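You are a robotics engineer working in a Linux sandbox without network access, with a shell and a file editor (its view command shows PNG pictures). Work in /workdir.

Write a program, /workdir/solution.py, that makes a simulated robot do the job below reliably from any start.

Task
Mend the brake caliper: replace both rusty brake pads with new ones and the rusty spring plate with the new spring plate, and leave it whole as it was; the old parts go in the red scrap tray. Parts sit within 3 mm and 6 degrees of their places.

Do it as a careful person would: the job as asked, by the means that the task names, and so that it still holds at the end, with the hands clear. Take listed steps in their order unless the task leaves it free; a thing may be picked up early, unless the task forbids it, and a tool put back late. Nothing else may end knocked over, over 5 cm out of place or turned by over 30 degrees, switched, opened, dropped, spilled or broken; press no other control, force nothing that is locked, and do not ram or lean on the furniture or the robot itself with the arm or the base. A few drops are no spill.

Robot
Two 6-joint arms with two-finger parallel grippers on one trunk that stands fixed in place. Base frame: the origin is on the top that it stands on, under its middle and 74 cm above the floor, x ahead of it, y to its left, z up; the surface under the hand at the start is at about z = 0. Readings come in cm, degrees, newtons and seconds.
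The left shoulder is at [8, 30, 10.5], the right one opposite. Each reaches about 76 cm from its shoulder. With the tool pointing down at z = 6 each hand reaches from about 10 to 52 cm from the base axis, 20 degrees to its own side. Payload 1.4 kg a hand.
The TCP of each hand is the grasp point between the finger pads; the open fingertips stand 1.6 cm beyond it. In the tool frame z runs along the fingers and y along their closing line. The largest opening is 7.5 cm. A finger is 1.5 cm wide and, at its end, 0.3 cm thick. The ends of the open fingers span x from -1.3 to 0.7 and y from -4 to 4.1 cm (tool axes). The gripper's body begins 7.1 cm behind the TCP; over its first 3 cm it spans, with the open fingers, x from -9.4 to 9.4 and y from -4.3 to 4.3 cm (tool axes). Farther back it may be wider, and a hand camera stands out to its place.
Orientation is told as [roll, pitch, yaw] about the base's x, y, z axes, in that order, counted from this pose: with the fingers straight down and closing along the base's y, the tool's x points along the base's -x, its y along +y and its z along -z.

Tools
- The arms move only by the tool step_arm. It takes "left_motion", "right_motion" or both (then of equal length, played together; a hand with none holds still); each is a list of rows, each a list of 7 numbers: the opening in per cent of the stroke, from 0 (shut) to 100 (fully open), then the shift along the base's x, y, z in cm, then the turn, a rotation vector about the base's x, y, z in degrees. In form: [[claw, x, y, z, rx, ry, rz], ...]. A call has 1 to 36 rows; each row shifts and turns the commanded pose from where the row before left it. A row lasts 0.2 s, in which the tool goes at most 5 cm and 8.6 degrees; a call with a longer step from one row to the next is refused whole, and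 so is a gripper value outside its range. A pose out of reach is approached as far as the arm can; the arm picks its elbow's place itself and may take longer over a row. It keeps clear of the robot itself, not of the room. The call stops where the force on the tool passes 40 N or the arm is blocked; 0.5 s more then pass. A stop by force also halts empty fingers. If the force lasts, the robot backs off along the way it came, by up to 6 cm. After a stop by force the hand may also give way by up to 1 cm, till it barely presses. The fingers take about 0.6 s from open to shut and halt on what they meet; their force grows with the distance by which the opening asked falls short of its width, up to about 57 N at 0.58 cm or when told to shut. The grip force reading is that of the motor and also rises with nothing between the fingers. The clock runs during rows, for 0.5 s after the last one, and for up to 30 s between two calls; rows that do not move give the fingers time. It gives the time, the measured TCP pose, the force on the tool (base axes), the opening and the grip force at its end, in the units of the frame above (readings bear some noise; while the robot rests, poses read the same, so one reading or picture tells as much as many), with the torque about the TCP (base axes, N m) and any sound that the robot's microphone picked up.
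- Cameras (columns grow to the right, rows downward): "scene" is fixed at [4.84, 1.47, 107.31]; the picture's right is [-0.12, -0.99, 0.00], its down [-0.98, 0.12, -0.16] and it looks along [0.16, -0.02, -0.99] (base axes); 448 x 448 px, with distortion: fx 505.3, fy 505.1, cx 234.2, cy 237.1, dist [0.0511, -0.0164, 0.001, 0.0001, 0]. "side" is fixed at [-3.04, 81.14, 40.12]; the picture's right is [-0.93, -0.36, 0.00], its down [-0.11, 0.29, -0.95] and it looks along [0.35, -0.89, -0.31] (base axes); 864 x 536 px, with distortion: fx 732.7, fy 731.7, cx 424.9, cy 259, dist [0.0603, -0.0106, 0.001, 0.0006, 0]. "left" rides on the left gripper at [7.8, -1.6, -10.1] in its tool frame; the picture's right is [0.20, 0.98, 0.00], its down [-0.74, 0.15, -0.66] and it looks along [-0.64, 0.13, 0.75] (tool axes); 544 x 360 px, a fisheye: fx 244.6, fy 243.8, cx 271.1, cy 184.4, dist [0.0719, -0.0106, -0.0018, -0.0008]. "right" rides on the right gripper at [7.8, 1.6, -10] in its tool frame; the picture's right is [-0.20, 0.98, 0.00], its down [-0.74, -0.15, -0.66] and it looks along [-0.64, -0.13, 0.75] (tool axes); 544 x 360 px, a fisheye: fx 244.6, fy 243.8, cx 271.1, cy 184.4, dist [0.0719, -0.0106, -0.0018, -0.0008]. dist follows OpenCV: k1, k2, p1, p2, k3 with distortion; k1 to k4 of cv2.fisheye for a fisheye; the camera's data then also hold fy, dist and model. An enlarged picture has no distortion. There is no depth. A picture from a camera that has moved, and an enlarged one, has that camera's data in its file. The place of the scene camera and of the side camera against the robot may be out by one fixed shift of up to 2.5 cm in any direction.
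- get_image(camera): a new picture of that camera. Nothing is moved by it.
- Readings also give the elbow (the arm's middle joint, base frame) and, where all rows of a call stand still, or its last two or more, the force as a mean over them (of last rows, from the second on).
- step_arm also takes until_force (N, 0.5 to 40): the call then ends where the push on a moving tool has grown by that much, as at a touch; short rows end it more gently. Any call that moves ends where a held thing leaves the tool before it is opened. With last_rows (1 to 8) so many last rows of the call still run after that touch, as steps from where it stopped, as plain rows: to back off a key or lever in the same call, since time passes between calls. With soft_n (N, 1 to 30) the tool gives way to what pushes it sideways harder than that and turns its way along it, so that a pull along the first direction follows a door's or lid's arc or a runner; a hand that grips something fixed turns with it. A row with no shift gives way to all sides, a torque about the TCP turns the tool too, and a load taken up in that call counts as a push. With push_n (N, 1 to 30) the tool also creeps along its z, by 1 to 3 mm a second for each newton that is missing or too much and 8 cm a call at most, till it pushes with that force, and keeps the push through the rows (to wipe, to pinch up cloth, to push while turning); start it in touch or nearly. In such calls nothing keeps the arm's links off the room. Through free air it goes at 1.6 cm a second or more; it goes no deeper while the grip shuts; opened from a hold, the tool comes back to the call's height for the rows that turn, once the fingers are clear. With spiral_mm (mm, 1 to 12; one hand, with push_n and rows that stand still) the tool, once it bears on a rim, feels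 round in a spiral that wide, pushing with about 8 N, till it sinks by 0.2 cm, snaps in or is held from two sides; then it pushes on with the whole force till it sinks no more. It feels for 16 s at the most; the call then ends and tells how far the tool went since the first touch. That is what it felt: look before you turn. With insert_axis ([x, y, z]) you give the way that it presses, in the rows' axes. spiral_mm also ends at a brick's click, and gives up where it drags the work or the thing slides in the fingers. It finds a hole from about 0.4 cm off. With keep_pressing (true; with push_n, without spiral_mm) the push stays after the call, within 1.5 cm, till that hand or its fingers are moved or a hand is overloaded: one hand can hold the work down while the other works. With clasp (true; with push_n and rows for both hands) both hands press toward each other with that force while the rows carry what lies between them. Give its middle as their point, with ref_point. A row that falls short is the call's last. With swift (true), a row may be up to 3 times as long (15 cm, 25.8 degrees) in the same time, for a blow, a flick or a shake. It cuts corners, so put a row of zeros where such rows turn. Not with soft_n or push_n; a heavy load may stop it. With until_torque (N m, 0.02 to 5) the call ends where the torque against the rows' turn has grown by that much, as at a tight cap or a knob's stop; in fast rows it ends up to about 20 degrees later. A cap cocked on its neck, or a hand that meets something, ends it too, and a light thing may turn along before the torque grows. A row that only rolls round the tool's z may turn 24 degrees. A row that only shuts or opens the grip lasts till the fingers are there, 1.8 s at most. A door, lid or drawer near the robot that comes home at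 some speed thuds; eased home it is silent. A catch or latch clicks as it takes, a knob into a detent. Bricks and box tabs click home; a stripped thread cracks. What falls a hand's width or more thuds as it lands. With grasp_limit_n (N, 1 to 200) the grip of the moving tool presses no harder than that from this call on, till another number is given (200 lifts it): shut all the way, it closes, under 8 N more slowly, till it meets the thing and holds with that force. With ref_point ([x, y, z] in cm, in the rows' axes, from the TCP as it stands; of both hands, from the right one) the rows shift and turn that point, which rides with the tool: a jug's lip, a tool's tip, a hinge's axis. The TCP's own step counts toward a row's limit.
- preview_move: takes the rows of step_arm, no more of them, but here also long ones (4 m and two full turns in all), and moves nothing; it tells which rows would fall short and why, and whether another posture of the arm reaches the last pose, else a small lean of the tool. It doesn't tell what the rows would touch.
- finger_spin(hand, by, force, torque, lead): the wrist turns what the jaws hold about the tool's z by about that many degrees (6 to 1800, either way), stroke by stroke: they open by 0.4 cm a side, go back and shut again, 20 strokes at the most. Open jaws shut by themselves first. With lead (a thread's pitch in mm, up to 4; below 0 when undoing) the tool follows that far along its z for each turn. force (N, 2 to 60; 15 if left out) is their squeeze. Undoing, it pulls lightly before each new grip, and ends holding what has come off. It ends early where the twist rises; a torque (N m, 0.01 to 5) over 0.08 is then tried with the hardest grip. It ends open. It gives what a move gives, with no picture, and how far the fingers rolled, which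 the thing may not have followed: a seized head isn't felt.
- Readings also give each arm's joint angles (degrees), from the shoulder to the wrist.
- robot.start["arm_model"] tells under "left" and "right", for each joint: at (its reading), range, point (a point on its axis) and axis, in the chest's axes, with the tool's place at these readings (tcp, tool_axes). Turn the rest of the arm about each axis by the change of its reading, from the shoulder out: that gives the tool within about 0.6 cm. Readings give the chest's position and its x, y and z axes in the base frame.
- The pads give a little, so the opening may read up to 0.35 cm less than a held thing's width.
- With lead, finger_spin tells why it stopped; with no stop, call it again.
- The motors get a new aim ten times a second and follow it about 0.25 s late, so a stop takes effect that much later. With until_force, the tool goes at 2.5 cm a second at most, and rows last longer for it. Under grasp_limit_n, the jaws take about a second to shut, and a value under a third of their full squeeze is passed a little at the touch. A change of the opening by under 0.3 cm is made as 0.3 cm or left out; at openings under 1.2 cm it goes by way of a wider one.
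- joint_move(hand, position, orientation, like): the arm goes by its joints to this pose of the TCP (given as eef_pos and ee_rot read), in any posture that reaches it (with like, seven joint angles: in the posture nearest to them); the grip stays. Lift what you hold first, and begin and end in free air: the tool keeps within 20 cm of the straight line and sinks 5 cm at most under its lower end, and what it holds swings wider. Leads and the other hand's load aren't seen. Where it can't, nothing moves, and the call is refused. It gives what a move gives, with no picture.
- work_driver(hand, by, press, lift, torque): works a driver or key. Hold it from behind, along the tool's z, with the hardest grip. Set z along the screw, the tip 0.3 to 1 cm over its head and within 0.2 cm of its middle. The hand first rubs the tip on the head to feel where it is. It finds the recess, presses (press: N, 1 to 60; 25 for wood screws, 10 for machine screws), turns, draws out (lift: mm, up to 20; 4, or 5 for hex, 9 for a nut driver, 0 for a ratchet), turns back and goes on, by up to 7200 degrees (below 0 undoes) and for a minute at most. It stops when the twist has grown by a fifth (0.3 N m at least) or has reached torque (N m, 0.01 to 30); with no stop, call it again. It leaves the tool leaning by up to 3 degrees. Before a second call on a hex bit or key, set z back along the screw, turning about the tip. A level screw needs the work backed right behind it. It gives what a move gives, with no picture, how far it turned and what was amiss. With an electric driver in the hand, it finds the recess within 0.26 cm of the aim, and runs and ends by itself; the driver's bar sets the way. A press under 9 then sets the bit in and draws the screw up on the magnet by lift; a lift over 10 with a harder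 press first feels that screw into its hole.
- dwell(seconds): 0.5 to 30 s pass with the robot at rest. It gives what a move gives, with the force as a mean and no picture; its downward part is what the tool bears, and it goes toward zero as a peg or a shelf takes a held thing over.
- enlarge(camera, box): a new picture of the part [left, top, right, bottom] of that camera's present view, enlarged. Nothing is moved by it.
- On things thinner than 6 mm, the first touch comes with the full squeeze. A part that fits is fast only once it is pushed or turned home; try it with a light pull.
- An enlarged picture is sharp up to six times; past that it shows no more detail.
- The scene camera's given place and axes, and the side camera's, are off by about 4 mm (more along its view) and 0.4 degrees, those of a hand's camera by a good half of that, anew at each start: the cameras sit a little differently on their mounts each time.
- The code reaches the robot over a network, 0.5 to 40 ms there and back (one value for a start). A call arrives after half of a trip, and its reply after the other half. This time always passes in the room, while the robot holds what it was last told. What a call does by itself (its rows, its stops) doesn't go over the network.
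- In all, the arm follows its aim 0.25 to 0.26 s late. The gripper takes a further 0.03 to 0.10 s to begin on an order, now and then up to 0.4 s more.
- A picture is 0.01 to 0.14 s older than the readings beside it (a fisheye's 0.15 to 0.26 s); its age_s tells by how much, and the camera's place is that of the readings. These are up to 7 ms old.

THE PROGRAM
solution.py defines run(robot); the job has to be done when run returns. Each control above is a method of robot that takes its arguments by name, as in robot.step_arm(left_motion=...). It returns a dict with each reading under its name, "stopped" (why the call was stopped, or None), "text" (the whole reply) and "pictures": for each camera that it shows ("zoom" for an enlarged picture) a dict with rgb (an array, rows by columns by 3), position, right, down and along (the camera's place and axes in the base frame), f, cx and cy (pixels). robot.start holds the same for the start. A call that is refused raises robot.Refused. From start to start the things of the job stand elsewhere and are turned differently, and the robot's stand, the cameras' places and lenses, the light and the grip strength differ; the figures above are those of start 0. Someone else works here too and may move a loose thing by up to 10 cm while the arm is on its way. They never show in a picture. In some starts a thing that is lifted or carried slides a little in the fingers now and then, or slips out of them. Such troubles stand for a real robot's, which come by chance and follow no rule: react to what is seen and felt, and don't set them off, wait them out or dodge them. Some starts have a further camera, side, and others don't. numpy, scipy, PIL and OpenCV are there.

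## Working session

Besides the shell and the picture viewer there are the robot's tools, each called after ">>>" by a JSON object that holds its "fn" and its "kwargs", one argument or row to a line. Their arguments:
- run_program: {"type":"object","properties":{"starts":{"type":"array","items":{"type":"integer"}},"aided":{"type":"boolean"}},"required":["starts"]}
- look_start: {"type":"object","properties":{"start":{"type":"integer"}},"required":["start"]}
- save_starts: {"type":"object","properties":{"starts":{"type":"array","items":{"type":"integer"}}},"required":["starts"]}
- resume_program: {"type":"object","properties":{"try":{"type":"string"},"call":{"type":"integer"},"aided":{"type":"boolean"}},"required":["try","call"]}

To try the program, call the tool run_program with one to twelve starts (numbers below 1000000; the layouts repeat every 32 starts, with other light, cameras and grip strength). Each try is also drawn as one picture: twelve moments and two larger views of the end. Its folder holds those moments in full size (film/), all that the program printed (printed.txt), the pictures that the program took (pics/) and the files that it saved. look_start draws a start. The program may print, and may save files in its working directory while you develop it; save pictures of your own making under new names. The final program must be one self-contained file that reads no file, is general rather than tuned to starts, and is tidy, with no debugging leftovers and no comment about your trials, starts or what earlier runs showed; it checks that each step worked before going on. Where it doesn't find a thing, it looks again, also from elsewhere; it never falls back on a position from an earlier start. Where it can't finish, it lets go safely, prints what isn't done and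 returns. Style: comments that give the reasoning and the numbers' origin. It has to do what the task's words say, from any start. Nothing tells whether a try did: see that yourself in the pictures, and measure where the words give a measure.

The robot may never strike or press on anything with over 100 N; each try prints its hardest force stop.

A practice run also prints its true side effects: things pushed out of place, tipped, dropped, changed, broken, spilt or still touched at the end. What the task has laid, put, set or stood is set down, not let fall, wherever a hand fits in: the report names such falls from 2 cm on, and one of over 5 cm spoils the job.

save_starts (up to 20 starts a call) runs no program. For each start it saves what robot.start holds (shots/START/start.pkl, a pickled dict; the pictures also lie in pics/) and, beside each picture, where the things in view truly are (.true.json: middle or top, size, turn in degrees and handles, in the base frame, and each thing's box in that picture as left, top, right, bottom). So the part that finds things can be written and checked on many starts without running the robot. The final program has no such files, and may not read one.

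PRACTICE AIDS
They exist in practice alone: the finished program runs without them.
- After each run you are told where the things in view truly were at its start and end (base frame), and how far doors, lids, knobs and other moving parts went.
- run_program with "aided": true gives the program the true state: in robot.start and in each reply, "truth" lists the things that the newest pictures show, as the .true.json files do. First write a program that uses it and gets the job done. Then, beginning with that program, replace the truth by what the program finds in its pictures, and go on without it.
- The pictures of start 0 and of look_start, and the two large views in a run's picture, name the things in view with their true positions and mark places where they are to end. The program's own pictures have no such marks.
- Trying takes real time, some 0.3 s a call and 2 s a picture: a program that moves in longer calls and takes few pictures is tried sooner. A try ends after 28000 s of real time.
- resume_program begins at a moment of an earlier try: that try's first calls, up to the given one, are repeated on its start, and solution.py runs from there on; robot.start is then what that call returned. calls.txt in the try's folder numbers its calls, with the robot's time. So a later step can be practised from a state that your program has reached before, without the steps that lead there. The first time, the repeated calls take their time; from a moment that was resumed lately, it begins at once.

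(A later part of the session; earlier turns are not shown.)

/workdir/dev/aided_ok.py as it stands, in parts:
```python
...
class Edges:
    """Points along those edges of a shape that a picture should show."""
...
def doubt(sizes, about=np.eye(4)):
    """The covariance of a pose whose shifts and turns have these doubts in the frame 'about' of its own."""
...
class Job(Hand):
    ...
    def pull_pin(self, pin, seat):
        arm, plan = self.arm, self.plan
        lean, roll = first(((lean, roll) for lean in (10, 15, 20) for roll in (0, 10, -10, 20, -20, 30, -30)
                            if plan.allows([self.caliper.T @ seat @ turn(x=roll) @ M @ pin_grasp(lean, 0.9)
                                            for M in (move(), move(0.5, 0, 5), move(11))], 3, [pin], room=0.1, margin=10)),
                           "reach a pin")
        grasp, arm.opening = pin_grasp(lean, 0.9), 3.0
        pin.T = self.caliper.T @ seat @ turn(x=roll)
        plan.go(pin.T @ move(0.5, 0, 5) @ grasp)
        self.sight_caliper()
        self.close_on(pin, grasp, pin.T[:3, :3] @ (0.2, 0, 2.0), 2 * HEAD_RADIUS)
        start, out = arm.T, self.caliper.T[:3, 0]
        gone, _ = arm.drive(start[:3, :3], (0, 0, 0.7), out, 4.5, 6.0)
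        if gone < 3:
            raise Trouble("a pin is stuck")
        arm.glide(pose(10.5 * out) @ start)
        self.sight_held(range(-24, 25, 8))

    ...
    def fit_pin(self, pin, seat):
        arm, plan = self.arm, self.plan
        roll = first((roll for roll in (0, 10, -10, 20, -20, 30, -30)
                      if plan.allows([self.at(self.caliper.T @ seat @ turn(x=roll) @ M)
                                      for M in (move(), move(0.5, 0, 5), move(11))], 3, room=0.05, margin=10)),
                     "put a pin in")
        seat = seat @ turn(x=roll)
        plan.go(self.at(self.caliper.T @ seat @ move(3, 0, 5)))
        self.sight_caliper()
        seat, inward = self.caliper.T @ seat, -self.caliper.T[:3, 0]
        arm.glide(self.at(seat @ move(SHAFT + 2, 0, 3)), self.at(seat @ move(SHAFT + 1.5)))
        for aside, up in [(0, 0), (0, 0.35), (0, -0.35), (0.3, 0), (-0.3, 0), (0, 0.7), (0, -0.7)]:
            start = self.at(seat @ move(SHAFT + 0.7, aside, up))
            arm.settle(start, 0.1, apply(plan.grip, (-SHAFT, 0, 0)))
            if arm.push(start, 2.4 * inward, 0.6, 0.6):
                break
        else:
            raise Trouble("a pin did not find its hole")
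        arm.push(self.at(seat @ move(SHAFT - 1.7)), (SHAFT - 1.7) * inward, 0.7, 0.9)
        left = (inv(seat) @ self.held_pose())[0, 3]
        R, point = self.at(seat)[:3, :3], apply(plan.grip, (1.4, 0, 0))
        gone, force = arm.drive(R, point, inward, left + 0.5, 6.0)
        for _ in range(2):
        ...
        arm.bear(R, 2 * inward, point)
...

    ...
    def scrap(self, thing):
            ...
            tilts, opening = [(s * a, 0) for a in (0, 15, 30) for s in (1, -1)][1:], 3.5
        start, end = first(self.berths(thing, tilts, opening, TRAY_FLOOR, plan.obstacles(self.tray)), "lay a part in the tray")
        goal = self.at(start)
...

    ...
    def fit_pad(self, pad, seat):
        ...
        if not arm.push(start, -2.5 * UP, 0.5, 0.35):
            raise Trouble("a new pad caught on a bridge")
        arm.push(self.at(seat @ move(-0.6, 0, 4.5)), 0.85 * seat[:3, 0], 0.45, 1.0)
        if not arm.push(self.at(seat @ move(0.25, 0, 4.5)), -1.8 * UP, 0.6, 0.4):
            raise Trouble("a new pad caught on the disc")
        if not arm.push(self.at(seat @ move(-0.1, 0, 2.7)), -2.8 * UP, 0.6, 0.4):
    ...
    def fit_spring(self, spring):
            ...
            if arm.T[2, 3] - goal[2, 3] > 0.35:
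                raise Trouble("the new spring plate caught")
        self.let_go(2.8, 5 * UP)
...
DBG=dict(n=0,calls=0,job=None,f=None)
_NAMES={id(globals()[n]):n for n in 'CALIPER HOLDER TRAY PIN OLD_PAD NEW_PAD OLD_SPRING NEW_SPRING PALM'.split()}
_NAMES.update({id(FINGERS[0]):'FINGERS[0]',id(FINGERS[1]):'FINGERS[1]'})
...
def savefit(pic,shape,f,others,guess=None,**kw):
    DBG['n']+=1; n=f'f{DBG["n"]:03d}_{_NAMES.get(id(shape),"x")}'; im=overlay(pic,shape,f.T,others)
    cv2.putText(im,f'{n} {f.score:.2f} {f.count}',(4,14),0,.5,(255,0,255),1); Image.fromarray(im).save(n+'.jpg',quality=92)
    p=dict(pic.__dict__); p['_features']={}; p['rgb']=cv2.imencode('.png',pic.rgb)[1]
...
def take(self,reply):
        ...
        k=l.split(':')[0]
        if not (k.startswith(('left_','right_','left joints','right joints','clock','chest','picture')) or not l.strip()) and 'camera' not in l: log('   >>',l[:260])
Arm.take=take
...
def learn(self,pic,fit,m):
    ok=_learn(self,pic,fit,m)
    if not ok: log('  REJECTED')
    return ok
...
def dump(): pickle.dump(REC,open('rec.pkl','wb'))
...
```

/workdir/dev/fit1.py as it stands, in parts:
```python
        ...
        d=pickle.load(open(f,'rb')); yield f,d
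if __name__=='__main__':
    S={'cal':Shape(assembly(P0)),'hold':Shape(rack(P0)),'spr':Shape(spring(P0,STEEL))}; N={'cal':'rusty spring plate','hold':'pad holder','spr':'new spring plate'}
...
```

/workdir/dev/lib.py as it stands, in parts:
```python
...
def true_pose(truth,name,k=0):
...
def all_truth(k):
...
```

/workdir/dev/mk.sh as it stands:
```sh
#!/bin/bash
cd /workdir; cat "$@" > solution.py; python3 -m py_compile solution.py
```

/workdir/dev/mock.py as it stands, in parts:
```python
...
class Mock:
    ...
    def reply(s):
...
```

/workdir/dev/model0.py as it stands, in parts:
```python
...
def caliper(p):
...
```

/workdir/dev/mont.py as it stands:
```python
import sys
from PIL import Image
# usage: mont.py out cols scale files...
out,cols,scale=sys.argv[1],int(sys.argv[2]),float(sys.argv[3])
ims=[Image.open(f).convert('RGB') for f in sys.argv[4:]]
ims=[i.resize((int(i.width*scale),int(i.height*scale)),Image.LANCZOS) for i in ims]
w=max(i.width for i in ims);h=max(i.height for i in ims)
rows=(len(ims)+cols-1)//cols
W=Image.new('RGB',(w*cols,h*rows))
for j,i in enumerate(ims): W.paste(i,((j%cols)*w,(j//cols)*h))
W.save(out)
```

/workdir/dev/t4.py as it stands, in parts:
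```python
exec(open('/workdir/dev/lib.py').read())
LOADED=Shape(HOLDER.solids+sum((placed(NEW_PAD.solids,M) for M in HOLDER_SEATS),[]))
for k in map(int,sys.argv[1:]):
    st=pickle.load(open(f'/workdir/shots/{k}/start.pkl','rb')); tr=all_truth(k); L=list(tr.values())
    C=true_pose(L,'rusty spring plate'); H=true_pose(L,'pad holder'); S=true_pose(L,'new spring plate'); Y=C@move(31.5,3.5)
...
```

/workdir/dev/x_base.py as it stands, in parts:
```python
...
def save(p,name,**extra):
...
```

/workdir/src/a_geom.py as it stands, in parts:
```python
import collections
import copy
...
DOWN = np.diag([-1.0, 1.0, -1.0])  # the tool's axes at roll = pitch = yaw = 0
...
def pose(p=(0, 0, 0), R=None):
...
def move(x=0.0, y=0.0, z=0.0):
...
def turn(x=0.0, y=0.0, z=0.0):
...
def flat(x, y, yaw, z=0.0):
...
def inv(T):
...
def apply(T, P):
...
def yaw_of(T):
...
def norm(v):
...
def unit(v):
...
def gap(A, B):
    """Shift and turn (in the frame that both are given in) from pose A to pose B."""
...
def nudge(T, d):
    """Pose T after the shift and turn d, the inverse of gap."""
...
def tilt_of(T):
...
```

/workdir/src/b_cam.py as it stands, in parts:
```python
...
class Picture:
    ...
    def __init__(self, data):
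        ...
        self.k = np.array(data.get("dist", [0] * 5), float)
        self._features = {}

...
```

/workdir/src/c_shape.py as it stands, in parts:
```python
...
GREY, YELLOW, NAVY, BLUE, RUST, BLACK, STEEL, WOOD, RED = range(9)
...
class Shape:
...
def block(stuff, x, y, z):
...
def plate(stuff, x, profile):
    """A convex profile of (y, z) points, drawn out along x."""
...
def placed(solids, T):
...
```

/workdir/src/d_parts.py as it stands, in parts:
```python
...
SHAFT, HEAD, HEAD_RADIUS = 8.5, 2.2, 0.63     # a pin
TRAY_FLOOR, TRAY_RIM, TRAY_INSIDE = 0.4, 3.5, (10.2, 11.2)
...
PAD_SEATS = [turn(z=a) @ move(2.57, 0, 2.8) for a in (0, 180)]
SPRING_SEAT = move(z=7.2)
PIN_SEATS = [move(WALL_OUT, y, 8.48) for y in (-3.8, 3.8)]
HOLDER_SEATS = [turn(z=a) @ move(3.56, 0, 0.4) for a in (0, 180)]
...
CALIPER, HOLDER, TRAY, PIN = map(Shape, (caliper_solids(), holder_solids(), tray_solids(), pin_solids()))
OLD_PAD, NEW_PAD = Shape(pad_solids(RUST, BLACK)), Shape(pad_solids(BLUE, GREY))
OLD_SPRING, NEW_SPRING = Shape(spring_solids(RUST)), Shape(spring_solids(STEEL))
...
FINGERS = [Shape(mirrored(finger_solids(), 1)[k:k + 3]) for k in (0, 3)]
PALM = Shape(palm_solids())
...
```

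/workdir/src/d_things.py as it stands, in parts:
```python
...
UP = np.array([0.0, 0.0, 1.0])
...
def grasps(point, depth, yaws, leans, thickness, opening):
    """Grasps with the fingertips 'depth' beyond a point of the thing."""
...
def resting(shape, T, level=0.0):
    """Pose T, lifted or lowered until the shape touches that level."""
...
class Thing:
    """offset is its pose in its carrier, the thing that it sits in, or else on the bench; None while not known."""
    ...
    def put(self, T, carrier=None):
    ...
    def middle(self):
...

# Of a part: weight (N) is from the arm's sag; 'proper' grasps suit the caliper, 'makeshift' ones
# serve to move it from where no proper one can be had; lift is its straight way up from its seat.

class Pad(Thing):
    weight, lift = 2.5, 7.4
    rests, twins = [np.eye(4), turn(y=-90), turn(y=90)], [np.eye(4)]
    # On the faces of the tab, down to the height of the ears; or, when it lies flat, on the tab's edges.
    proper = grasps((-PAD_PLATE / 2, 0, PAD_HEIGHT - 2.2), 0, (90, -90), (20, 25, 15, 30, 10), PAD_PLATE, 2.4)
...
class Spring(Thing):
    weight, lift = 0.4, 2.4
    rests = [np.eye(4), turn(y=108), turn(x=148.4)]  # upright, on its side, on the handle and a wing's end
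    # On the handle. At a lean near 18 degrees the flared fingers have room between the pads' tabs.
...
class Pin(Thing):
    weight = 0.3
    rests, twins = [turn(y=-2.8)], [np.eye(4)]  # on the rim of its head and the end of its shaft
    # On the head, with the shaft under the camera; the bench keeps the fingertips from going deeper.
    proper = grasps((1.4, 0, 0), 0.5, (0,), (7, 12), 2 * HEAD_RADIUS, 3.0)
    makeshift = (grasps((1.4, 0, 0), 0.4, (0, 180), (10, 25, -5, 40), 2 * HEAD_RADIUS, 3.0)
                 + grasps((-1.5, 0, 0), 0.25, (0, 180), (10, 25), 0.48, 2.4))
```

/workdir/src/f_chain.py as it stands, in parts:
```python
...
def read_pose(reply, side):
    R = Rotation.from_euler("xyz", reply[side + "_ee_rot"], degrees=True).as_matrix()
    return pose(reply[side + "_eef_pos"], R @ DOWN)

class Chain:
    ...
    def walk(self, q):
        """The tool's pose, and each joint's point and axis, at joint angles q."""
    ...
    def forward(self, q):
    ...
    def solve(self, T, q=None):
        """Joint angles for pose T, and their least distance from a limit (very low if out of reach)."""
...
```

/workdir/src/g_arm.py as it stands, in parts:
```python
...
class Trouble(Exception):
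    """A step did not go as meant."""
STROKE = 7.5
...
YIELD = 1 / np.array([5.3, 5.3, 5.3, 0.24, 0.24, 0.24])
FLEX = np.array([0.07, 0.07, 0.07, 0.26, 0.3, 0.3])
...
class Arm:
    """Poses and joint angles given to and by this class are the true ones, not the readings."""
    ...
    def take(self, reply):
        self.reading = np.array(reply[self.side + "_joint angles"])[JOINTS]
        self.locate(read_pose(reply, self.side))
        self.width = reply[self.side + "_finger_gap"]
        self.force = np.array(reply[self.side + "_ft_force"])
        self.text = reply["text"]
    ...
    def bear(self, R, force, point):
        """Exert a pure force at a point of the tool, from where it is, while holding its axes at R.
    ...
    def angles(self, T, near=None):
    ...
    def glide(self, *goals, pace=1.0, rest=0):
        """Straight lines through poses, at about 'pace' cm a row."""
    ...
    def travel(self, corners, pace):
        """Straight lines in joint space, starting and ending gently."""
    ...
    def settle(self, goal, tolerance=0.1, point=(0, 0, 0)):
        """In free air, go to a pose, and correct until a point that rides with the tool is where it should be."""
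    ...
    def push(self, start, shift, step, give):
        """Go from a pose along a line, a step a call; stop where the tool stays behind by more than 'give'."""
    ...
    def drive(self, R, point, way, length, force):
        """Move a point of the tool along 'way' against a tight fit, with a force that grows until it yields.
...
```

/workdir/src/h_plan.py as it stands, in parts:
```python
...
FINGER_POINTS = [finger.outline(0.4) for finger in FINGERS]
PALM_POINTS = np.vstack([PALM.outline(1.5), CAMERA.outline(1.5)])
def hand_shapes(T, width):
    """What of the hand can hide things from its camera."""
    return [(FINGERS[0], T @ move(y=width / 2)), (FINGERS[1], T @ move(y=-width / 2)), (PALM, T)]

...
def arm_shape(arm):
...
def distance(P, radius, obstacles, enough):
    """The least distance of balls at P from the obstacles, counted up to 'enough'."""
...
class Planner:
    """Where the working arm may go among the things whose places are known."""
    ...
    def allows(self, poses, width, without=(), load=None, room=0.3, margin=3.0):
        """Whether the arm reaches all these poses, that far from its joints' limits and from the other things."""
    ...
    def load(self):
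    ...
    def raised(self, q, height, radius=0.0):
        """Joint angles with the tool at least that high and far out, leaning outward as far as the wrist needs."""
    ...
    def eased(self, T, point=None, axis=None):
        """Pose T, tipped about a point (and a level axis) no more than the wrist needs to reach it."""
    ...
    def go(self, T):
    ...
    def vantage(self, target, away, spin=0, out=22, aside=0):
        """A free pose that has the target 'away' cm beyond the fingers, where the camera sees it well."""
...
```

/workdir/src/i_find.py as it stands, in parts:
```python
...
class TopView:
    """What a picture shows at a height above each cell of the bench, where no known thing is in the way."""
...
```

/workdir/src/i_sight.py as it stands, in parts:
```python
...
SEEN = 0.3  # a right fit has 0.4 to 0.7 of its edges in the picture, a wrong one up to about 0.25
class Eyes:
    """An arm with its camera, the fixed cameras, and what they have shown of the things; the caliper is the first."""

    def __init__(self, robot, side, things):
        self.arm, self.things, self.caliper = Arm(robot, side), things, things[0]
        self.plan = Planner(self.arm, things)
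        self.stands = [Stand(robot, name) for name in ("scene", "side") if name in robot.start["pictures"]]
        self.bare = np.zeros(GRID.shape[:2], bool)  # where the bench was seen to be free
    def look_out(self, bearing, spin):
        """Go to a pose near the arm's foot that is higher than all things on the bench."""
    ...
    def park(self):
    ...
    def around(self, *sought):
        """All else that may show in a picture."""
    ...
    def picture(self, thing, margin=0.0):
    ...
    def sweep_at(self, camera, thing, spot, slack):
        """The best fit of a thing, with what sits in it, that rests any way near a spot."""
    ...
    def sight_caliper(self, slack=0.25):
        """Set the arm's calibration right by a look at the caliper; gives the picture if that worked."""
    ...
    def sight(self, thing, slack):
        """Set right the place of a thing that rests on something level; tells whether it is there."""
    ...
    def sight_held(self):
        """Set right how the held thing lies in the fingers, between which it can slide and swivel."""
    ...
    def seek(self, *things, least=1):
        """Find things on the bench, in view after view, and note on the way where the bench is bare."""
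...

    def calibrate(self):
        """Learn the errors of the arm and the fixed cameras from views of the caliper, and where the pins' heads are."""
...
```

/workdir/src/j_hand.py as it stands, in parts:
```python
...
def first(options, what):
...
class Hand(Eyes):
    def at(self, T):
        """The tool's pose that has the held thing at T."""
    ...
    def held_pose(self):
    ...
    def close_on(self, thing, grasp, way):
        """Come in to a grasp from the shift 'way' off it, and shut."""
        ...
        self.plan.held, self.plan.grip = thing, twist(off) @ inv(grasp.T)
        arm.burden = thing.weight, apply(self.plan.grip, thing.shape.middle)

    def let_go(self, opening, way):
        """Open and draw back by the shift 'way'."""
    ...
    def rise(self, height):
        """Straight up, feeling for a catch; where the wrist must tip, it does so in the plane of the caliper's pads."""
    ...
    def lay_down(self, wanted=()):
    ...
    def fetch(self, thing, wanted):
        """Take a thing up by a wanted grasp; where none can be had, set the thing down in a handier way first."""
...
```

```bash
cd /workdir && sed -i 's/^import collections$/import collections\nimport contextlib/' src/a_geom.py && python3 - <<'E'
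import re
s=open('src/d_things.py').read()
s=s.replace('''# Of a part: weight (N) is from the arm's sag; 'proper' grasps suit the caliper, 'makeshift' ones
# serve to move it from where no proper one can be had; lift is its straight way up from its seat.

class Pad(Thing):
    weight, lift = 2.5, 7.4
    rests, twins = [np.eye(4), turn(y=-90), turn(y=90)], [np.eye(4)]
''','''# Of a part: weight (N) is from the arm's sag; way_out is its straight way from its seat; 'proper'
# grasps suit the caliper, 'makeshift' ones serve to move it from where no proper one can be had;
# tips are turns about its y from which it settles into a resting pose without falling far.

class Pad(Thing):
    weight, way_out, tips = 2.5, 7.4 * UP, (0, 38, -38, 46, -46)
    rests, twins = [np.eye(4), turn(y=-90), turn(y=90)], [np.eye(4)]
''')
s=s.replace("    weight, lift = 0.4, 2.4\n","    weight, way_out, tips = 0.4, 2.4 * UP, (0, 15, -15, 30, -30)\n")
s=s.replace("    weight = 0.3\n","    weight, way_out = 0.3, np.array([SHAFT, 0, 0])\n")
s=s.replace('''    makeshift = (grasps((1.4, 0, 0), 0.4,''','''    pulling = grasps((1.4, 0, 0), 0.9, (0,), (10, 15, 20), 2 * HEAD_RADIUS, 3.0)
    makeshift = (grasps((1.4, 0, 0), 0.4,''')
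s+='''

class Bench:
    """The things of the job; those that sit in no other have yet to be found."""

    def __init__(self):
        self.caliper, self.tray = Thing("caliper", CALIPER, YELLOW), Thing("tray", TRAY, RED)
        self.holder = Thing("pad holder", HOLDER, BLUE)
        self.pins = [Pin("pin", PIN, STEEL, self.caliper, T, T) for T in PIN_SEATS]
        self.old = [Spring("rusty spring plate", OLD_SPRING, RUST, self.caliper, SPRING_SEAT, SPRING_SEAT)]
        self.old += [Pad("rusty pad", OLD_PAD, RUST, self.caliper, T, T) for T in PAD_SEATS]
        self.pads = [Pad("new pad", NEW_PAD, BLUE, self.holder, *Ts) for Ts in zip(HOLDER_SEATS, PAD_SEATS)]
        self.spring = Spring("new spring plate", NEW_SPRING, STEEL, seat=SPRING_SEAT)
        self.things = [self.caliper, self.tray, self.holder, *self.pins, *self.old, *self.pads, self.spring]
'''
open('src/d_things.py','w').write(s)

s=open('src/i_sight.py').read()
s=s.replace('''    """An arm with its camera, the fixed cameras, and what they have shown of the things; the caliper is the first."""

    def __init__(self, robot, side, things):
        self.arm, self.things, self.caliper = Arm(robot, side), things, things[0]
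        self.plan = Planner(self.arm, things)
''','''    """An arm with its camera, the fixed cameras, and what they have shown of the things on the bench."""

    def __init__(self, robot, side, bench):
        self.arm, self.bench, self.things, self.caliper = Arm(robot, side), bench, bench.things, bench.caliper
        self.plan = Planner(self.arm, self.things)
''')
open('src/i_sight.py','w').write(s)

s=open('src/j_hand.py').read()
s=s.replace('''        arm.burden = thing.weight, apply(self.plan.grip, thing.shape.middle)
''','''        self.plan.width, arm.burden = arm.width, (thing.weight, apply(self.plan.grip, thing.shape.middle))
        thing.put(self.held_pose())
''') if False else s.replace('''        arm.burden = thing.weight, apply(self.plan.grip, thing.shape.middle)
''','''        arm.burden = thing.weight, apply(self.plan.grip, thing.shape.middle)
        thing.put(self.held_pose())
''')
open('src/j_hand.py','w').write(s)
E
cat > src/k_job.py <<'E'


# ---------------------------------------------------------------------------
# The steps of the job. Each can be begun again from wherever a try left its part.
# ---------------------------------------------------------------------------

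ROLLS = (0, 10, -10, 20, -20, 30, -30)  # a pin is round, so the hand may stand at any of these turns about it
PIN_WAY = (move(), move(0.5, 0, 5), move(11))  # a pin that the hand holds: home, from above, and drawn out


class Job(Hand):

    # -- parts in the caliper

    def seat(self, part):
        return self.caliper.T @ part.seat

    def sight_lodged(self, part):
        """Set right the place of a part that is in its seat or on its way out of it; tells whether it is there."""
        seat, out = self.seat(part), part.way_out
        part.put(seat @ pose(out / 2))
        pic, fits = self.picture(part, 0.5 + norm(out) / 3), []
        sizes = [0.5, 0.05, 0.05, 0.5, 0.5, 0.5] if part.shape is PIN else [0.15, 0.15, 0.4, 1.5, 1.5, 1.5]
        for shift in np.linspace(0 * out, out, int(norm(out)) + 1):
            fits.append(self.fit(pic, part, 0.5, doubt(sizes, pose(part.shape.middle)), seat @ pose(shift)))
            if fits[0].score > 0.45:
                break
        fit = max(fits, key=lambda f: f.score)
        part.put(fit.T if fit.score > SEEN else seat, self.caliper)
        return fit.score > SEEN

    def is_home(self, part):
        """By the task's 0.3 cm and 6 degrees."""
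        if part.carrier is not self.caliper:
            return False
        off = gap(part.seat @ pose(part.shape.middle), part.offset @ pose(part.shape.middle))
        return norm(off[:3]) < 0.3 and norm(off[3:]) < 6

    def suited(self, part):
        """The grasps with which the arm reaches all along a part's way in and out."""
        ends = self.seat(part), pose(part.way_out) @ self.seat(part)
        return [g for g in part.proper if self.plan.allows([T @ g.T for T in ends], g.opening, self.things, margin=4)]

    def take_up(self, part, wanted):
        """Get a pad or a spring plate into the hand, out of the caliper or from the bench."""
        if part.carrier is self.caliper:
            grasp = first(self.suited(part), f"reach the {part.name}")
            self.arm.opening = grasp.opening
            self.plan.go(self.plan.eased(move(z=4.5) @ part.T @ grasp.T))
            self.sight_caliper()
            self.close_on(part, grasp, 2.6 * UP)
            self.rise(max(part.way_out[2], 5.5))
        elif self.plan.held is not part:
            self.fetch(part, wanted)

    def leave(self, part, opening, way):
        """Let go of a part that has gone into its seat, and see that it sits there."""
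        if apply(inv(self.seat(part)), self.held_pose()[:3, 3]) @ unit(part.way_out) > 0.7:
            raise Trouble(f"the {part.name} did not go all the way in")
        part.put(self.seat(part), self.caliper)
        self.let_go(opening, way)
        if not (self.sight_lodged(part) and self.is_home(part)):
            raise Trouble(f"the {part.name} does not sit right")

    def fit_pad(self, pad):
        arm, plan = self.arm, self.plan
        self.take_up(pad, self.suited(pad))
        plan.go(self.at(self.seat(pad) @ move(-0.6, 0, 7.4)))
        self.sight_caliper()
        self.sight_held()
        seat = self.seat(pad)
        # In between the bridges, well clear of the wall; then along the wall past the disc's top; then down freely.
        start = self.at(seat @ move(-0.6, 0, 7.0))
        arm.settle(start, 0.1, apply(plan.grip, (0, 0, 0)))
        if not arm.push(start, -2.5 * UP, 0.5, 0.35):
            raise Trouble("a new pad caught on a bridge")
        arm.push(self.at(seat @ move(-0.6, 0, 4.5)), 0.85 * seat[:3, 0], 0.45, 1.0)
        if not arm.push(self.at(seat @ move(0.25, 0, 4.5)), -1.8 * UP, 0.6, 0.4):
            raise Trouble("a new pad caught on the disc")
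        arm.push(self.at(seat @ move(-0.1, 0, 2.7)), -2.8 * UP, 0.6, 0.4)
        self.leave(pad, 2.4, 4.5 * UP)

    def fit_spring(self, spring):
        arm, plan = self.arm, self.plan
        self.take_up(spring, self.suited(spring))

        def over(x, z, roll):
            T = self.seat(spring) @ move(x, 0, z)
            return plan.eased(self.at(T @ turn(y=roll)), T[:3, 3], self.caliper.T[:3, 0])

        plan.go(over(0.35, 5.8, -14))
        self.sight_caliper()
        self.sight_held()
        # It has 0.1 cm of play between the pads' tabs. So it is rolled, goes in with its low side first,
        # and is laid against that tab before the high side follows.
        arm.settle(over(0.35, 5.4, -14), 0.1, apply(plan.grip, (0, 0, 0)))
        for x, z, roll in [(0.35, 4.9, -14), (0.35, 4.35, -14), (0, 4.35, -14), (-0.35, 4.35, -14), (-0.35, 3.85, -14),
                           (-0.3, 3.35, -14), (-0.1, 2.8, -7), (0, 2.2, 0), (0, 1.6, 0), (0, 1.1, 0), (0, 0.5, 0), (0, -0.1, 0)]:
            goal = over(x, z, roll)
            arm.play([arm.angles(goal)])
            if arm.T[2, 3] - goal[2, 3] > 0.4 and z > 0:
                raise Trouble("the new spring plate caught")
        self.leave(spring, 2.8, 5 * UP)

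    # -- pins

    def grip_pin(self, pin):
        """Take hold of the head of a pin that is in the caliper."""
        T, grasp = first(((T, g) for g in pin.pulling for T in (pin.T @ turn(x=roll) for roll in ROLLS)
                          if self.plan.allows([pose(self.seat(pin)[:3, 3], T[:3, :3]) @ M @ g.T for M in PIN_WAY],
                                              g.opening, [pin], room=0.1, margin=10)), "reach a pin")
        pin.put(T, self.caliper)
        self.arm.opening = grasp.opening
        self.plan.go(T @ PIN_WAY[1] @ grasp.T)
        self.sight_caliper()
        self.close_on(pin, grasp, T[:3, :3] @ (0.2, 0, 2.0))

    def pin_out(self, pin):
        """By how much the held pin stands out of its seat."""
        return apply(inv(self.seat(pin)), self.held_pose()[:3, 3])[0]

    def remove_pin(self, pin):
        arm, out = self.arm, self.caliper.T[:3, 0]
        if pin.carrier is self.caliper:
            self.grip_pin(pin)
            start, left = arm.T, SHAFT - self.pin_out(pin)
            # It is tight over its first 4 cm.
            arm.drive(start[:3, :3], (0, 0, 0.7), out, left - 4, 6.0)
            if self.pin_out(pin) < 3:
                raise Trouble("a pin is stuck")
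            arm.glide(pose((left + 2) * out) @ start)
        if self.plan.held:
            self.sight_held()
            self.lay_down(pin.proper)

    def thread_pin(self, pin):
        """Bring the held pin's tip into its hole."""
        arm, plan = self.arm, self.plan
        roll = first((M for M in (turn(x=roll) for roll in ROLLS)
                      if plan.allows([self.at(self.seat(pin) @ M @ N) for N in PIN_WAY], 3, room=0.05, margin=10)),
                     "put a pin in")
        # The hole is hidden once the pin is in line with it, so the last look is from above.
        plan.go(self.at(self.seat(pin) @ roll @ move(3, 0, 5)))
        self.sight_caliper()
        seat = self.seat(pin) @ roll
        arm.glide(self.at(seat @ move(SHAFT + 2, 0, 3)), self.at(seat @ move(SHAFT + 1.5)))
        for aside, up in [(0, 0), (0, 0.35), (0, -0.35), (0.3, 0), (-0.3, 0), (0, 0.7), (0, -0.7)]:
            start = self.at(seat @ move(SHAFT + 0.7, aside, up))
            arm.settle(start, 0.1, apply(plan.grip, (-SHAFT, 0, 0)))
            if arm.push(start, -2.4 * seat[:3, 0], 0.6, 0.6):
                arm.push(self.at(seat @ move(SHAFT - 1.7)), (1.7 - SHAFT) * seat[:3, 0], 0.7, 0.9)
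                return seat[:3, :3]
        arm.glide(self.at(seat @ move(SHAFT + 1.5)))
        self.lay_down(pin.proper)
        raise Trouble("a pin did not find its hole")

    def fit_pin(self, pin):
        arm, inward = self.arm, -self.caliper.T[:3, 0]
        if pin.carrier is self.caliper:
            self.grip_pin(pin)
            axes = pin.T[:3, :3]
        else:
            self.take_up(pin, pin.proper)
            axes = self.thread_pin(pin)
        R, point = axes @ self.plan.grip[:3, :3].T, apply(self.plan.grip, (1.4, 0, 0))
        _, force = arm.drive(R, point, inward, self.pin_out(pin) + 0.5, 6.0)
        # Stay on it for a moment, then ease off, so that the hand does not spring forward when it opens.
        for share in (0.85, 0.85, 0.1):
            arm.bear(R, share * force * inward, point)
        self.leave(pin, 3.0, axes @ (0.5, 0, 5))

    # -- the old parts

    def berths(self, part, opening):
        """Ways to lay the held part in the tray: its poses as it is let go and as it comes to lie.

        The pads go to the far wall, where the tipped hand clears the rim, and the spring plate to the near one.
        """
        tray, base, is_pad, options = self.bench.tray, self.arm.real.base[:2], isinstance(part, Pad), []
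        obstacles, inside = self.plan.obstacles(tray), np.subtract(TRAY_INSIDE, 0.7)
        for yaw, rest, tip in itertools.product(range(0, 360, 15), part.rests[is_pad:], part.tips):
            end = move(z=TRAY_FLOOR) @ turn(z=yaw) @ rest
            start, P = resting(part.shape, end @ turn(y=tip), TRAY_FLOOR + 0.05), apply(end, part.shape.corners)[:, :2]
            pointing = (tray.T @ self.at(start))[:3, 2]
            if pointing[2] < -0.5 and pointing[:2] @ unit(tray.T[:2, 3] - base) > 0.1:
                for spot in itertools.product(*np.linspace(-inside - P.min(0), inside - P.max(0), 8).T):
                    M = tray.T @ move(*spot)
                    cost = 0.2 * abs((yaw + 45) % 90 - 45) + abs(tip) + norm(M[:2, 3] - base) * (-1 if is_pad else 1)
                    options.append((cost, len(options), M @ start, M @ end))
        for _, _, start, end in sorted(options):
            goal, P = self.at(start), apply(end, part.points)
            if (goal[:2, 2] @ unit(goal[:2, 3] - base) > 0.2 and distance(P, np.zeros(len(P)), obstacles, 0.5) >= 0.5
                    and self.plan.allows([goal, move(z=4) @ goal], opening, room=0.4, margin=8)):
                yield inv(tray.T) @ start, inv(tray.T) @ end

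    def scrap(self, part):
        arm, tray = self.arm, self.bench.tray
        if part.carrier is tray:
            return
        self.take_up(part, part.proper + part.makeshift)
        opening = STROKE if isinstance(part, Pad) else 3.5  # the pad's tab falls past the lower finger
        start, end = first(self.berths(part, opening), "lay a part in the tray")
        self.plan.go(move(z=4) @ self.at(tray.T @ start))
        if not self.sight(tray, 1.0):
            self.seek(tray)
            raise Trouble("the tray is not where it was")
        self.sight_held()
        above = move(z=1.5) @ self.at(tray.T @ start)
        arm.settle(above, 0.25)
        arm.push(above, -1.5 * UP, 0.5, 0.4)
        part.put(tray.T @ end, tray)
        self.let_go(opening, -3.5 * arm.T[:3, 2] + 1.5 * UP)
        if not self.sight(part, 2.0):
            raise Trouble(f"the {part.name} is not where it was laid")

    # -- after trouble

    def withdraw(self):
        """Get the hand out into free air, with the part if that is still in it and comes along."""
        arm, plan, part = self.arm, self.plan, self.plan.held
        if part:
            part.put(self.held_pose())
            width = arm.width
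            arm.glide(arm.T, rest=2)
            in_hole = part.shape is PIN and norm(apply(inv(self.seat(part)), part.T[:3, 3])[1:]) < 1 and self.pin_out(part) < SHAFT
            if arm.width < 0.15 or in_hole:
                return self.let_go(width + 1.8, 5 * UP)
        self.rise(max(0, min(6, 21 - arm.T[2, 3])))

    def relocate(self, thing):
        """Find a thing again: in its seat, where it was, near there, or anywhere on the bench."""
        bench = self.bench
        if thing.carrier is bench.holder:
            self.relocate(bench.holder)
        spot = thing.middle()
        view = self.plan.vantage(spot * (1, 1, 0) + 3 * UP, 15)
        if view is not None:
            self.plan.go(view)
            if self.sight(thing, 1.5) and thing.carrier is not self.caliper:
                return
            if thing.seat is not None and norm((spot - self.caliper.middle())[:2]) < 13 and self.sight_lodged(thing):
                return
            fit = self.sweep_at(self.arm, thing, spot[:2], 10)
        if view is not None and fit and fit.score > SEEN + 0.05:
            thing.put(fit.T)
        else:
            self.seek(thing)
        if thing in bench.old and (np.abs(apply(inv(bench.tray.T), thing.middle())[:2]) < TRAY_INSIDE).all():
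            thing.put(thing.T, bench.tray)

    def persist(self, step, part, tries=5):
        for left in reversed(range(tries)):
            try:
                return step(part)
            except Trouble:
                if not left:
                    raise
            self.withdraw()
            if self.plan.held is not part:
                self.relocate(part)

    def stand_back(self):
        """Lay down what is still in the hand, and get clear."""
        with contextlib.suppress(Trouble):
            if self.plan.held:
                self.withdraw()
        with contextlib.suppress(Trouble):
            if self.plan.held:
                self.lay_down()
        with contextlib.suppress(Trouble):
            self.park()


def begin(robot, bench):
    """Get both arms out of the view, find the caliper, and give the work to the arm that is nearer to it."""
    left, right = Job(robot, "left", bench), Job(robot, "right", bench)
    for job in (left, right):
        job.arm.travel([job.plan.raised(job.arm.q, 27)], 5)
        job.park()
    for job, other in ((left, right), (right, left)):
        job.plan.fixed.append((arm_shape(other.arm), np.eye(4)))
    for job in (left, right):
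        if bench.caliper.T is None:
            with contextlib.suppress(Trouble):
                job.seek(bench.caliper)
            job.park()
    if bench.caliper.T is None:
        raise Trouble("not found: caliper")
    return min((left, right), key=lambda job: norm(job.arm.real.base - bench.caliper.middle()))


def run(robot):
    bench, job = Bench(), None
    steps = ([("take out", Job.remove_pin, pin) for pin in bench.pins]
             + [("scrap", Job.scrap, part) for part in bench.old]
             + [("fit", Job.fit_pad, pad) for pad in bench.pads] + [("fit", Job.fit_spring, bench.spring)]
             + [("put back", Job.fit_pin, pin) for pin in bench.pins])
    try:
        job = begin(robot, bench)
        job.calibrate()
        job.seek(bench.tray, bench.holder, bench.spring, least=len(job.stands) + 2)
        while steps:
            _, step, part = steps[0]
            job.persist(step.__get__(job), part)
            steps.pop(0)
        print("The caliper is mended, and the old parts are in the tray.")
    except (Trouble, robot.Refused) as trouble:
        print(f"Gave up: {trouble}. Not done: " + ", ".join(f"{verb} a {part.name}" for verb, _, part in steps) + ".")
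    if job:
        job.stand_back()
E
cat > dev/dbg.py <<'E'


# ---- development only: overlays of all fits, and a log
import os, pickle, time, sys, traceback
from PIL import Image
np.set_printoptions(precision=2,suppress=True,linewidth=200)
DBG=dict(n=0,calls=0,job=None,f=None,who=('','',0),pics=True,t0=time.time())
_NAMES={id(globals()[n]):n for n in 'CALIPER HOLDER TRAY PIN OLD_PAD NEW_PAD OLD_SPRING NEW_SPRING PALM'.split()}
_NAMES.update({id(FINGERS[0]):'FINGERS[0]',id(FINGERS[1]):'FINGERS[1]'})
def log(*a):
    with open('log.txt','a') as f: print(*a,file=f)
def overlay(pic,shape,T,others=(),name='',img=None,col=(0,255,0)):
    e=Edges(pic,shape,inv(pic.T)@T,[(s,inv(pic.T)@M) for s,M in others],1200)
    im=pic.rgb.copy() if img is None else img
    for u in e.uv: im[int(round(u[1])),int(round(u[0]))]=col
    return im
def packpic(pic):
    p=dict(pic.__dict__); p['_features']={}; p['rgb']=cv2.imencode('.jpg',pic.rgb,[1,97])[1]; return p
def savefit(pic,shape,f,others,guess=None,tag='f',name=None,**kw):
    DBG['n']+=1; name=name or _NAMES.get(id(shape),"x"); n=f'{tag}{DBG["n"]:03d}_{name}'
    im=overlay(pic,shape,f.T,others) if f else pic.rgb.copy()
    if f: cv2.putText(im,f'{n} {f.score:.2f} {f.count}',(4,14),0,.5,(255,0,255),1)
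    Image.fromarray(im).save(n+'.jpg',quality=85)
    pickle.dump(dict(pic=packpic(pic),shape=name,T=f and f.T,guess=guess,others=[(_NAMES.get(id(s)),M) for s,M in others],**kw),open(n+'.pkl','wb'))
    return n
_fit=Eyes.fit
def fit(self,pic,thing,slack,prior,guess=None):
    f=_fit(self,pic,thing,slack,prior,guess); g=thing.T if guess is None else guess
    n=savefit(pic,thing.shape,f,self.around(thing),g,slack=slack,prior=prior,tool=self.arm.T,width=self.arm.width)
    log(' ',n,sys._getframe(1).f_code.co_name,'%.2f'%f.score,f.count,gap(np.eye(4),inv(g)@f.T)); return f
Eyes.fit=fit
_sweep=sweep
def sweep(pic,shape,rests,spot,others,slack,prior):
    t=time.time(); f=_sweep(pic,shape,rests,spot,others,slack,prior); L=sys._getframe(1).f_locals
    n=savefit(pic,shape,f,others,tag='f',name=_NAMES[id(L['thing'].shape)],spot=spot,slack=slack,prior=prior)
    log(' ',n,'SWEEP',getattr(L['camera'],'name','hand'),np.array(spot),*(('%.2f'%f.score,f.count,f.T[:3,3],'yaw %.0f tilt %.0f'%(yaw_of(f.T),tilt_of(f.T))) if f else ()),'%.1fs'%(time.time()-t)); return f
_TopView=TopView.__init__
def _tv(self,pic,height,known):
    _TopView(self,pic,height,known)
    if pic is not DBG.get('last'):
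        DBG['last']=pic; n=savefit(pic,None,None,known,name='view'); log(' ',n)
TopView.__init__=_tv
_take=Arm.take
def take(self,reply):
    _take(self,reply)
    if reply is self.robot.start: return
    for l in reply.get('text','').split('\n'):
        k=l.split(':')[0]
        if not (k.startswith(('left_','right_','left joints','right joints','clock','chest','picture')) or not l.strip()) and 'camera' not in l: log('   >>',l[:260])
Arm.take=take
_play=Arm.play
def play(self,path,rest=0,effort=np.zeros(6)):
    k=1+(sys._getframe(1).f_code.co_name=='sail'); who,who2,F=sys._getframe(k).f_code.co_name,sys._getframe(k+1).f_code.co_name,sys._getframe(k).f_locals.get('force')
    try: _play(self,path,rest,effort)
    finally:
        j=DBG['job']
        if j is not None and self is j.arm and j.caliper.T is not None:
            C=j.caliper.T; R=C[:3,:3]; d=gap(self.real.forward(path[-1]),self.T); ex=''
            if who=='bear': ex='F %.1f'%norm(F)
            p=apply(inv(C),(self.T@j.plan.grip if j.plan.held else self.T)[:3,3])
            log('   ',who2[:9].ljust(9),who[:6].ljust(6),'H' if j.plan.held else 'T',p,'e',d[:3]@R,np.round(d[3:]@R,1),'f',np.round(self.force@R),'w',self.width,ex,'#%d'%DBG['calls'])
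Arm.play=play
_learn=Arm.learn
def learn(self,pic,fit,m):
    ok=_learn(self,pic,fit,m)
    if not ok: log('  REJECTED')
    return ok
Arm.learn=learn
def _trouble(self,*a):
    Exception.__init__(self,*a); m='TROUBLE %s @%s #%d'%(a[0],','.join(x.name for x in traceback.extract_stack()[-5:-1]),DBG['calls']); log(m); print(m)
Trouble.__init__=_trouble
def _wrap(name):
    f=getattr(Job,name)
    def g(self,*a,**k):
        if name=='calibrate': DBG['job']=self
        log('=====',name,*[getattr(x,'name','') for x in a],'#%d'%DBG['calls'],'%.0fs'%(time.time()-DBG['t0']))
        r=f(self,*a,**k)
        if name in('seek','calibrate','relocate'): log('  ->',[(t.name,t.T[:3,3].round(1).tolist(),round(yaw_of(t.T))) for t in (a or [self.caliper]) if t.T is not None],[s.shift[:3,3].round(1).tolist() for s in self.stands])
        return r
    setattr(Job,name,g)
for _n in 'calibrate seek remove_pin scrap fit_pad fit_spring fit_pin withdraw relocate set_down pick stand_back'.split(): _wrap(_n)
class _Counted:
    def __init__(s,r): s.r=r; s.start=r.start; s.Refused=r.Refused
    def __getattr__(s,n):
        f=getattr(s.r,n)
        def g(**k): DBG['calls']+=1; return f(**k)
        return g
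_run=run
def run(robot): DBG['t0']=time.time(); _run(_Counted(robot))
E
dev/mk.sh src/*.py dev/dbg.py && python3 -c "import solution" && echo ok
```

```text
ok
```

```bash
cd /workdir && cat > dev/mock.py <<'E'
exec(open('/workdir/dev/lib.py').read())
import traceback
from scipy.spatial.transform import Rotation
class Mock:
    class Refused(Exception): pass
    def __init__(s,k):
        s.start=pickle.load(open(f'/workdir/shots/{k}/start.pkl','rb')); s.T={h:read_pose(s.start,h) for h in('left','right')}; s.w=7.5; s.path=[]; s.rows=0; s.calls=0; s.thick=None; s.ch={h:Chain(s.start,h) for h in s.T}; s.q={h:s.ch[h].home for h in s.T}
    def reply(s):
        r=dict(stopped=None,text='')
        for h,T in s.T.items(): r.update({h+'_eef_pos':T[:3,3],h+'_ee_rot':Rotation.from_matrix(T[:3,:3]@DOWN).as_euler('xyz',degrees=True),h+'_finger_gap':s.w,h+'_ft_force':[0,0,0],h+'_joint angles':np.insert(s.q[h],2,0)})
        return r
    def step_arm(s,**k):
        s.calls+=1
        for h in s.T:
            for r in k.get(h+'_motion',[]): s.T[h]=nudge(s.T[h],np.array(r[1:])); s.w=max(r[0]*.075,s.thick or 0); s.path.append((h,s.T[h],M['step'])); s.rows+=1; s.q[h]=s.ch[h].solve(s.T[h],s.q[h])[0]
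        return s.reply()
LAG=LAG*0; YIELD=YIELD*0; FLEX=FLEX*0
M=dict(step='begin')
def _drive(self,R,point,way,length,force): self.glide(pose(way*max(length-.5,0))@self.T); return 4,10
Arm.drive=_drive; Arm.bend=lambda s,q,e:np.zeros(6); Arm.bear=lambda *a:None
for n in('sight_caliper','sight','sight_held','sight_lodged'): setattr(Job,n,lambda *a:True)
_co=Job.close_on
def co(s,t,g,w): s.arm.robot.thick=g.thickness-.1; _co(s,t,g,w)
Job.close_on=co
def box(x):
    a,b,c=x['size']
    if x['name']=='leaflet': return Shape(placed(plate(GREY,(-21,21),[(-9.7,0),(9.7,0),(9.7,26.5)]),np.eye(4))),flat(*x['centre'][:2],x['yaw'])
    return Shape(block(GREY,(-a/2,a/2),(-b/2,b/2),(0,c))),flat(*x['centre'][:2],x['yaw'])
def seek(s,*things,least=1):
    tr=list(M['tr'].values()); C=true_pose(tr,'rusty spring plate')
    for t in things: t.put({'caliper':C,'tray':C@move(31.5,3.5)}[t.name] if t.name in('caliper','tray') else M.get(t.name,true_pose(tr,t.name)))
    P=np.c_[GRID.reshape(-1,2),np.full(GRID.size//2,.2)]; d=np.full(len(P),9.)
    for sh,T in list(M['ob'].values())+[(t.shape,t.T) for t in s.things if t.T is not None]+s.plan.fixed: d=np.minimum(d,sh.distance(apply(inv(T),P)))
    s.bare=(d>1).reshape(GRID.shape[:2])
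    if least>1:
        for l in LOOKOUTS[:least]: s.look_out(*l)
Job.seek=seek
def calibrate(s):
    M['job']=s
    for view in [(18, 0, 22, 0), (15, -50, 25, 15), (13, -95, 28, 0), (13, -40, 45, -15), (13, 40, 45, 15),(13, 95, 28, 0), (13, 50, 25, -20), (11, 0, 15, 0), (12, 0, 25, 30), (12, 0, 25, -30)]:
        T=s.plan.vantage(apply(s.caliper.T,(0,0,5)),*view)
        if T is not None: s.plan.go(T)
    s.park()
Job.calibrate=calibrate
def persist(s,step,part):
    M['step']=n=step.__name__; t1=time.time()
    try: step(part)
    except Trouble as e:
        M['out'].append(f'{n}:{e} @'+','.join(f'{x.name}:{x.lineno}' for x in traceback.extract_tb(e.__traceback__)[1:4])); s.plan.held=None; part.put(None); s.arm.travel([s.plan.raised(s.arm.q,20)],5)
    if time.time()-t1>12: M['out'].append(f'{n} slow {time.time()-t1:.0f}')
Job.persist=persist
_sd=Job.set_down
def sd(s,place):
    if s.plan.held.shape is not PIN: M['out'].append('regrasp '+s.plan.held.name)
    _sd(s,place)
Job.set_down=sd
def mock(k):
    r=Mock(k); tr=M['tr']=all_truth(k); t0=time.time(); out=M['out']=[]; M['step']='begin'
    ob=M['ob']={n:box(tr[n]) for n in ['leaflet','caliper cleaner aerosol','pad paste tub','caliper brush'] if n in tr}
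    import io
    with contextlib.redirect_stdout(io.StringIO()) as o: run(r)
    if 'mended' not in o.getvalue(): out.append(o.getvalue()[:60])
    q={}; ch={h:Chain(r.start,h) for h in r.T}
    for h,T,n in r.path:
        q[h]=ch[h].solve(T,q.get(h))[0]; Tt,jt,ax=ch[h].walk(q[h]); P=np.vstack([apply(T,np.vstack([PALM_POINTS,*FINGER_POINTS])),jt[3:5]]); rad=np.r_[np.zeros(len(P)-2),4.5,4.5]
        for on,o in ob.items():
            d=distance(P,rad,[o],3)
            if d<3: out.append(f'{n} near {on[:11]} {d:.1f}')
    seen={}
    for o in out: key=o.rsplit(' ',1)[0] if 'near' in o else o; seen[key]=min(seen.get(key,o),o,key=lambda v:float(v.rsplit(' ',1)[1]) if 'near' in v else 0)
    print(k,'%.0fs'%(time.time()-t0),r.calls,r.rows,list(seen.values()),flush=True)
if __name__=='__main__':
    for k in map(int,sys.argv[1:]): mock(k)
E
export OMP_NUM_THREADS=1 OPENBLAS_NUM_THREADS=1; python3 dev/mock.py 5 9 0 3
```

```text
5 8s 250 1072 []
9 6s 250 996 ['begin near leaflet -0.1']
0 8s 268 1179 ['regrasp new spring plate']
3 6s 265 1062 ['regrasp new pad']
```

```bash
cd /workdir && export OMP_NUM_THREADS=1 OPENBLAS_NUM_THREADS=1; (python3 dev/mock.py $(seq 0 2 31) > /tmp/a.txt 2>&1 &  python3 dev/mock.py $(seq 1 2 31) > /tmp/b.txt 2>&1; wait); sort -n /tmp/a.txt /tmp/b.txt; python3 - <<'E'
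exec(open('/workdir/dev/lib.py').read())
for k in range(32):
    tr=all_truth(k); print(k,[(n[:10],np.round(tr[n]['centre'][:2]).astype(int).tolist(),round(tr[n]['yaw'])) for n in ['leaflet','caliper cleaner aerosol'] if n in tr])
E
```

```text
0 8s 268 1179 ['regrasp new spring plate']
1 8s 251 1080 []
2 8s 254 1129 []
3 6s 265 1062 ['regrasp new pad']
4 5s 249 1022 ['remove_pin near leaflet 2.5', 'fit_pin near leaflet 2.5']
5 8s 250 1072 []
6 8s 252 1109 []
7 9s 251 1102 []
8 8s 249 987 ['begin near leaflet 1.9']
9 5s 250 996 ['begin near leaflet -0.1']
10 8s 254 1115 []
11 8s 253 1130 []
12 5s 249 975 ['begin near leaflet 3.0']
13 6s 249 967 []
14 7s 252 1105 []
15 8s 269 1188 ['regrasp new spring plate']
16 6s 225 947 ['fit_spring:no free way was found @fit_spring:85,take_up:54,fetch:113']
17 5s 250 994 ['begin near leaflet -2.0']
18 8s 254 1146 []
19 8s 267 1177 ['regrasp new spring plate']
20 6s 249 1033 []
21 8s 251 1075 []
22 8s 267 1162 ['regrasp new spring plate']
23 8s 252 1108 []
24 6s 252 1128 []
25 6s 250 1022 ['begin near leaflet -1.7']
26 6s 254 1142 []
27 6s 250 1103 []
28 6s 251 1090 ['remove_pin near leaflet 0.5', 'fit_pin near leaflet -0.1']
29 6s 252 1115 []
30 5s 250 1091 []
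31 5s 249 1067 []
0 [('leaflet', [62, 17], -86), ('caliper cl', [67, 62], -82)]
1 [('leaflet', [55, 16], -77), ('caliper cl', [67, 62], -82)]
2 [('leaflet', [54, 12], -92), ('caliper cl', [67, 62], -82)]
3 [('leaflet', [60, -1], -48), ('caliper cl', [25, 42], -37)]
4 [('leaflet', [53, -3], -44), ('caliper cl', [18, 42], -37)]
5 [('leaflet', [60, 10], -93), ('caliper cl', [67, 62], -82)]
6 [('leaflet', [62, 12], -89), ('caliper cl', [67, 62], -82)]
7 [('leaflet', [56, 16], -95), ('caliper cl', [67, 62], -82)]
8 [('leaflet', [52, 4], -46), ('caliper cl', [25, 42], -37)]
9 [('leaflet', [50, -5], -47), ('caliper cl', [25, 42], -37)]
10 [('leaflet', [58, 15], -89), ('caliper cl', [67, 62], -82)]
11 [('leaflet', [58, 21], -93), ('caliper cl', [67, 62], -82)]
12 [('leaflet', [52, 2], -43), ('caliper cl', [25, 42], -37)]
13 [('leaflet', [57, 0], -43), ('caliper cl', [25, 42], -37)]
14 [('leaflet', [62, 2], -87), ('caliper cl', [67, 62], -82)]
15 [('leaflet', [60, 3], -86), ('caliper cl', [67, 62], -82)]
16 [('leaflet', [58, -5], -47), ('caliper cl', [18, 42], -37)]
17 [('leaflet', [53, 0], -32), ('caliper cl', [25, 42], -37)]
18 [('leaflet', [62, 8], -90), ('caliper cl', [67, 62], -82)]
19 [('leaflet', [62, 1], -93), ('caliper cl', [67, 62], -82)]
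20 [('leaflet', [57, 11], -43), ('caliper cl', [18, 56], -37)]
21 [('leaflet', [60, 0], -90), ('caliper cl', [67, 62], -82)]
22 [('leaflet', [58, 16], -103), ('caliper cl', [67, 62], -82)]
23 [('leaflet', [58, 19], -104), ('caliper cl', [67, 62], -82)]
24 [('leaflet', [60, 9], -85), ('caliper cl', [67, 62], -82)]
25 [('leaflet', [52, -1], -34), ('caliper cl', [25, 42], -37)]
26 [('leaflet', [59, 6], -90), ('caliper cl', [67, 62], -82)]
27 [('leaflet', [61, 8], -88), ('caliper cl', [67, 62], -82)]
28 [('leaflet', [55, 20], -93), ('caliper cl', [67, 62], -82)]
29 [('leaflet', [61, 10], -91), ('caliper cl', [67, 62], -82)]
30 [('leaflet', [60, 9], -86), ('caliper cl', [67, 62], -82)]
31 [('leaflet', [56, 17], -96), ('caliper cl', [67, 62], -82)]
```

```bash
cd /workdir && ls shots/17/pics shots/28/pics; python3 dev/mont.py dev/m.png 2 0.9 shots/17/pics/*side.png shots/17/pics/*scene.png shots/28/pics/*side.png shots/28/pics/*scene.png 2>&1 | tail -1; python3 - <<'E'
exec(open('/workdir/dev/lib.py').read())
for k in (17,28,16):
    tr=all_truth(k)
    for n,x in tr.items(): print(k,n,np.round(x['centre'],1),x['size'],round(x['yaw']))
E
```

```text
shots/17/pics:
000_left.json
000_left.png
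000_left.true.json
000_right.json
000_right.png
000_right.true.json
000_scene.json
000_scene.png
000_scene.true.json
000_side.json
000_side.png
000_side.true.json

shots/28/pics:
000_left.json
000_left.png
000_left.true.json
000_right.json
000_right.png
000_right.true.json
000_scene.json
000_scene.png
000_scene.true.json
000_side.json
000_side.png
000_side.true.json
17 new blue brake pad [ 15.9 -11.    4.8] [1.5, 10.0, 8.8] 103
17 new spring plate [14.8  5.1  1.7] [3.9, 9.8, 3.4] -68
17 pad pin [ 41.8 -20.2   8.4] [1.3, 1.3, 10.7] -45
17 rusty brake pad [ 37.2 -21.    7.2] [1.5, 10.0, 8.8] 135
17 rusty spring plate [ 38.5 -22.3   8.9] [3.9, 9.8, 3.4] -45Traceback (most recent call last):
  File "<stdin>", line 4, in <module>
KeyError: 'centre'
```

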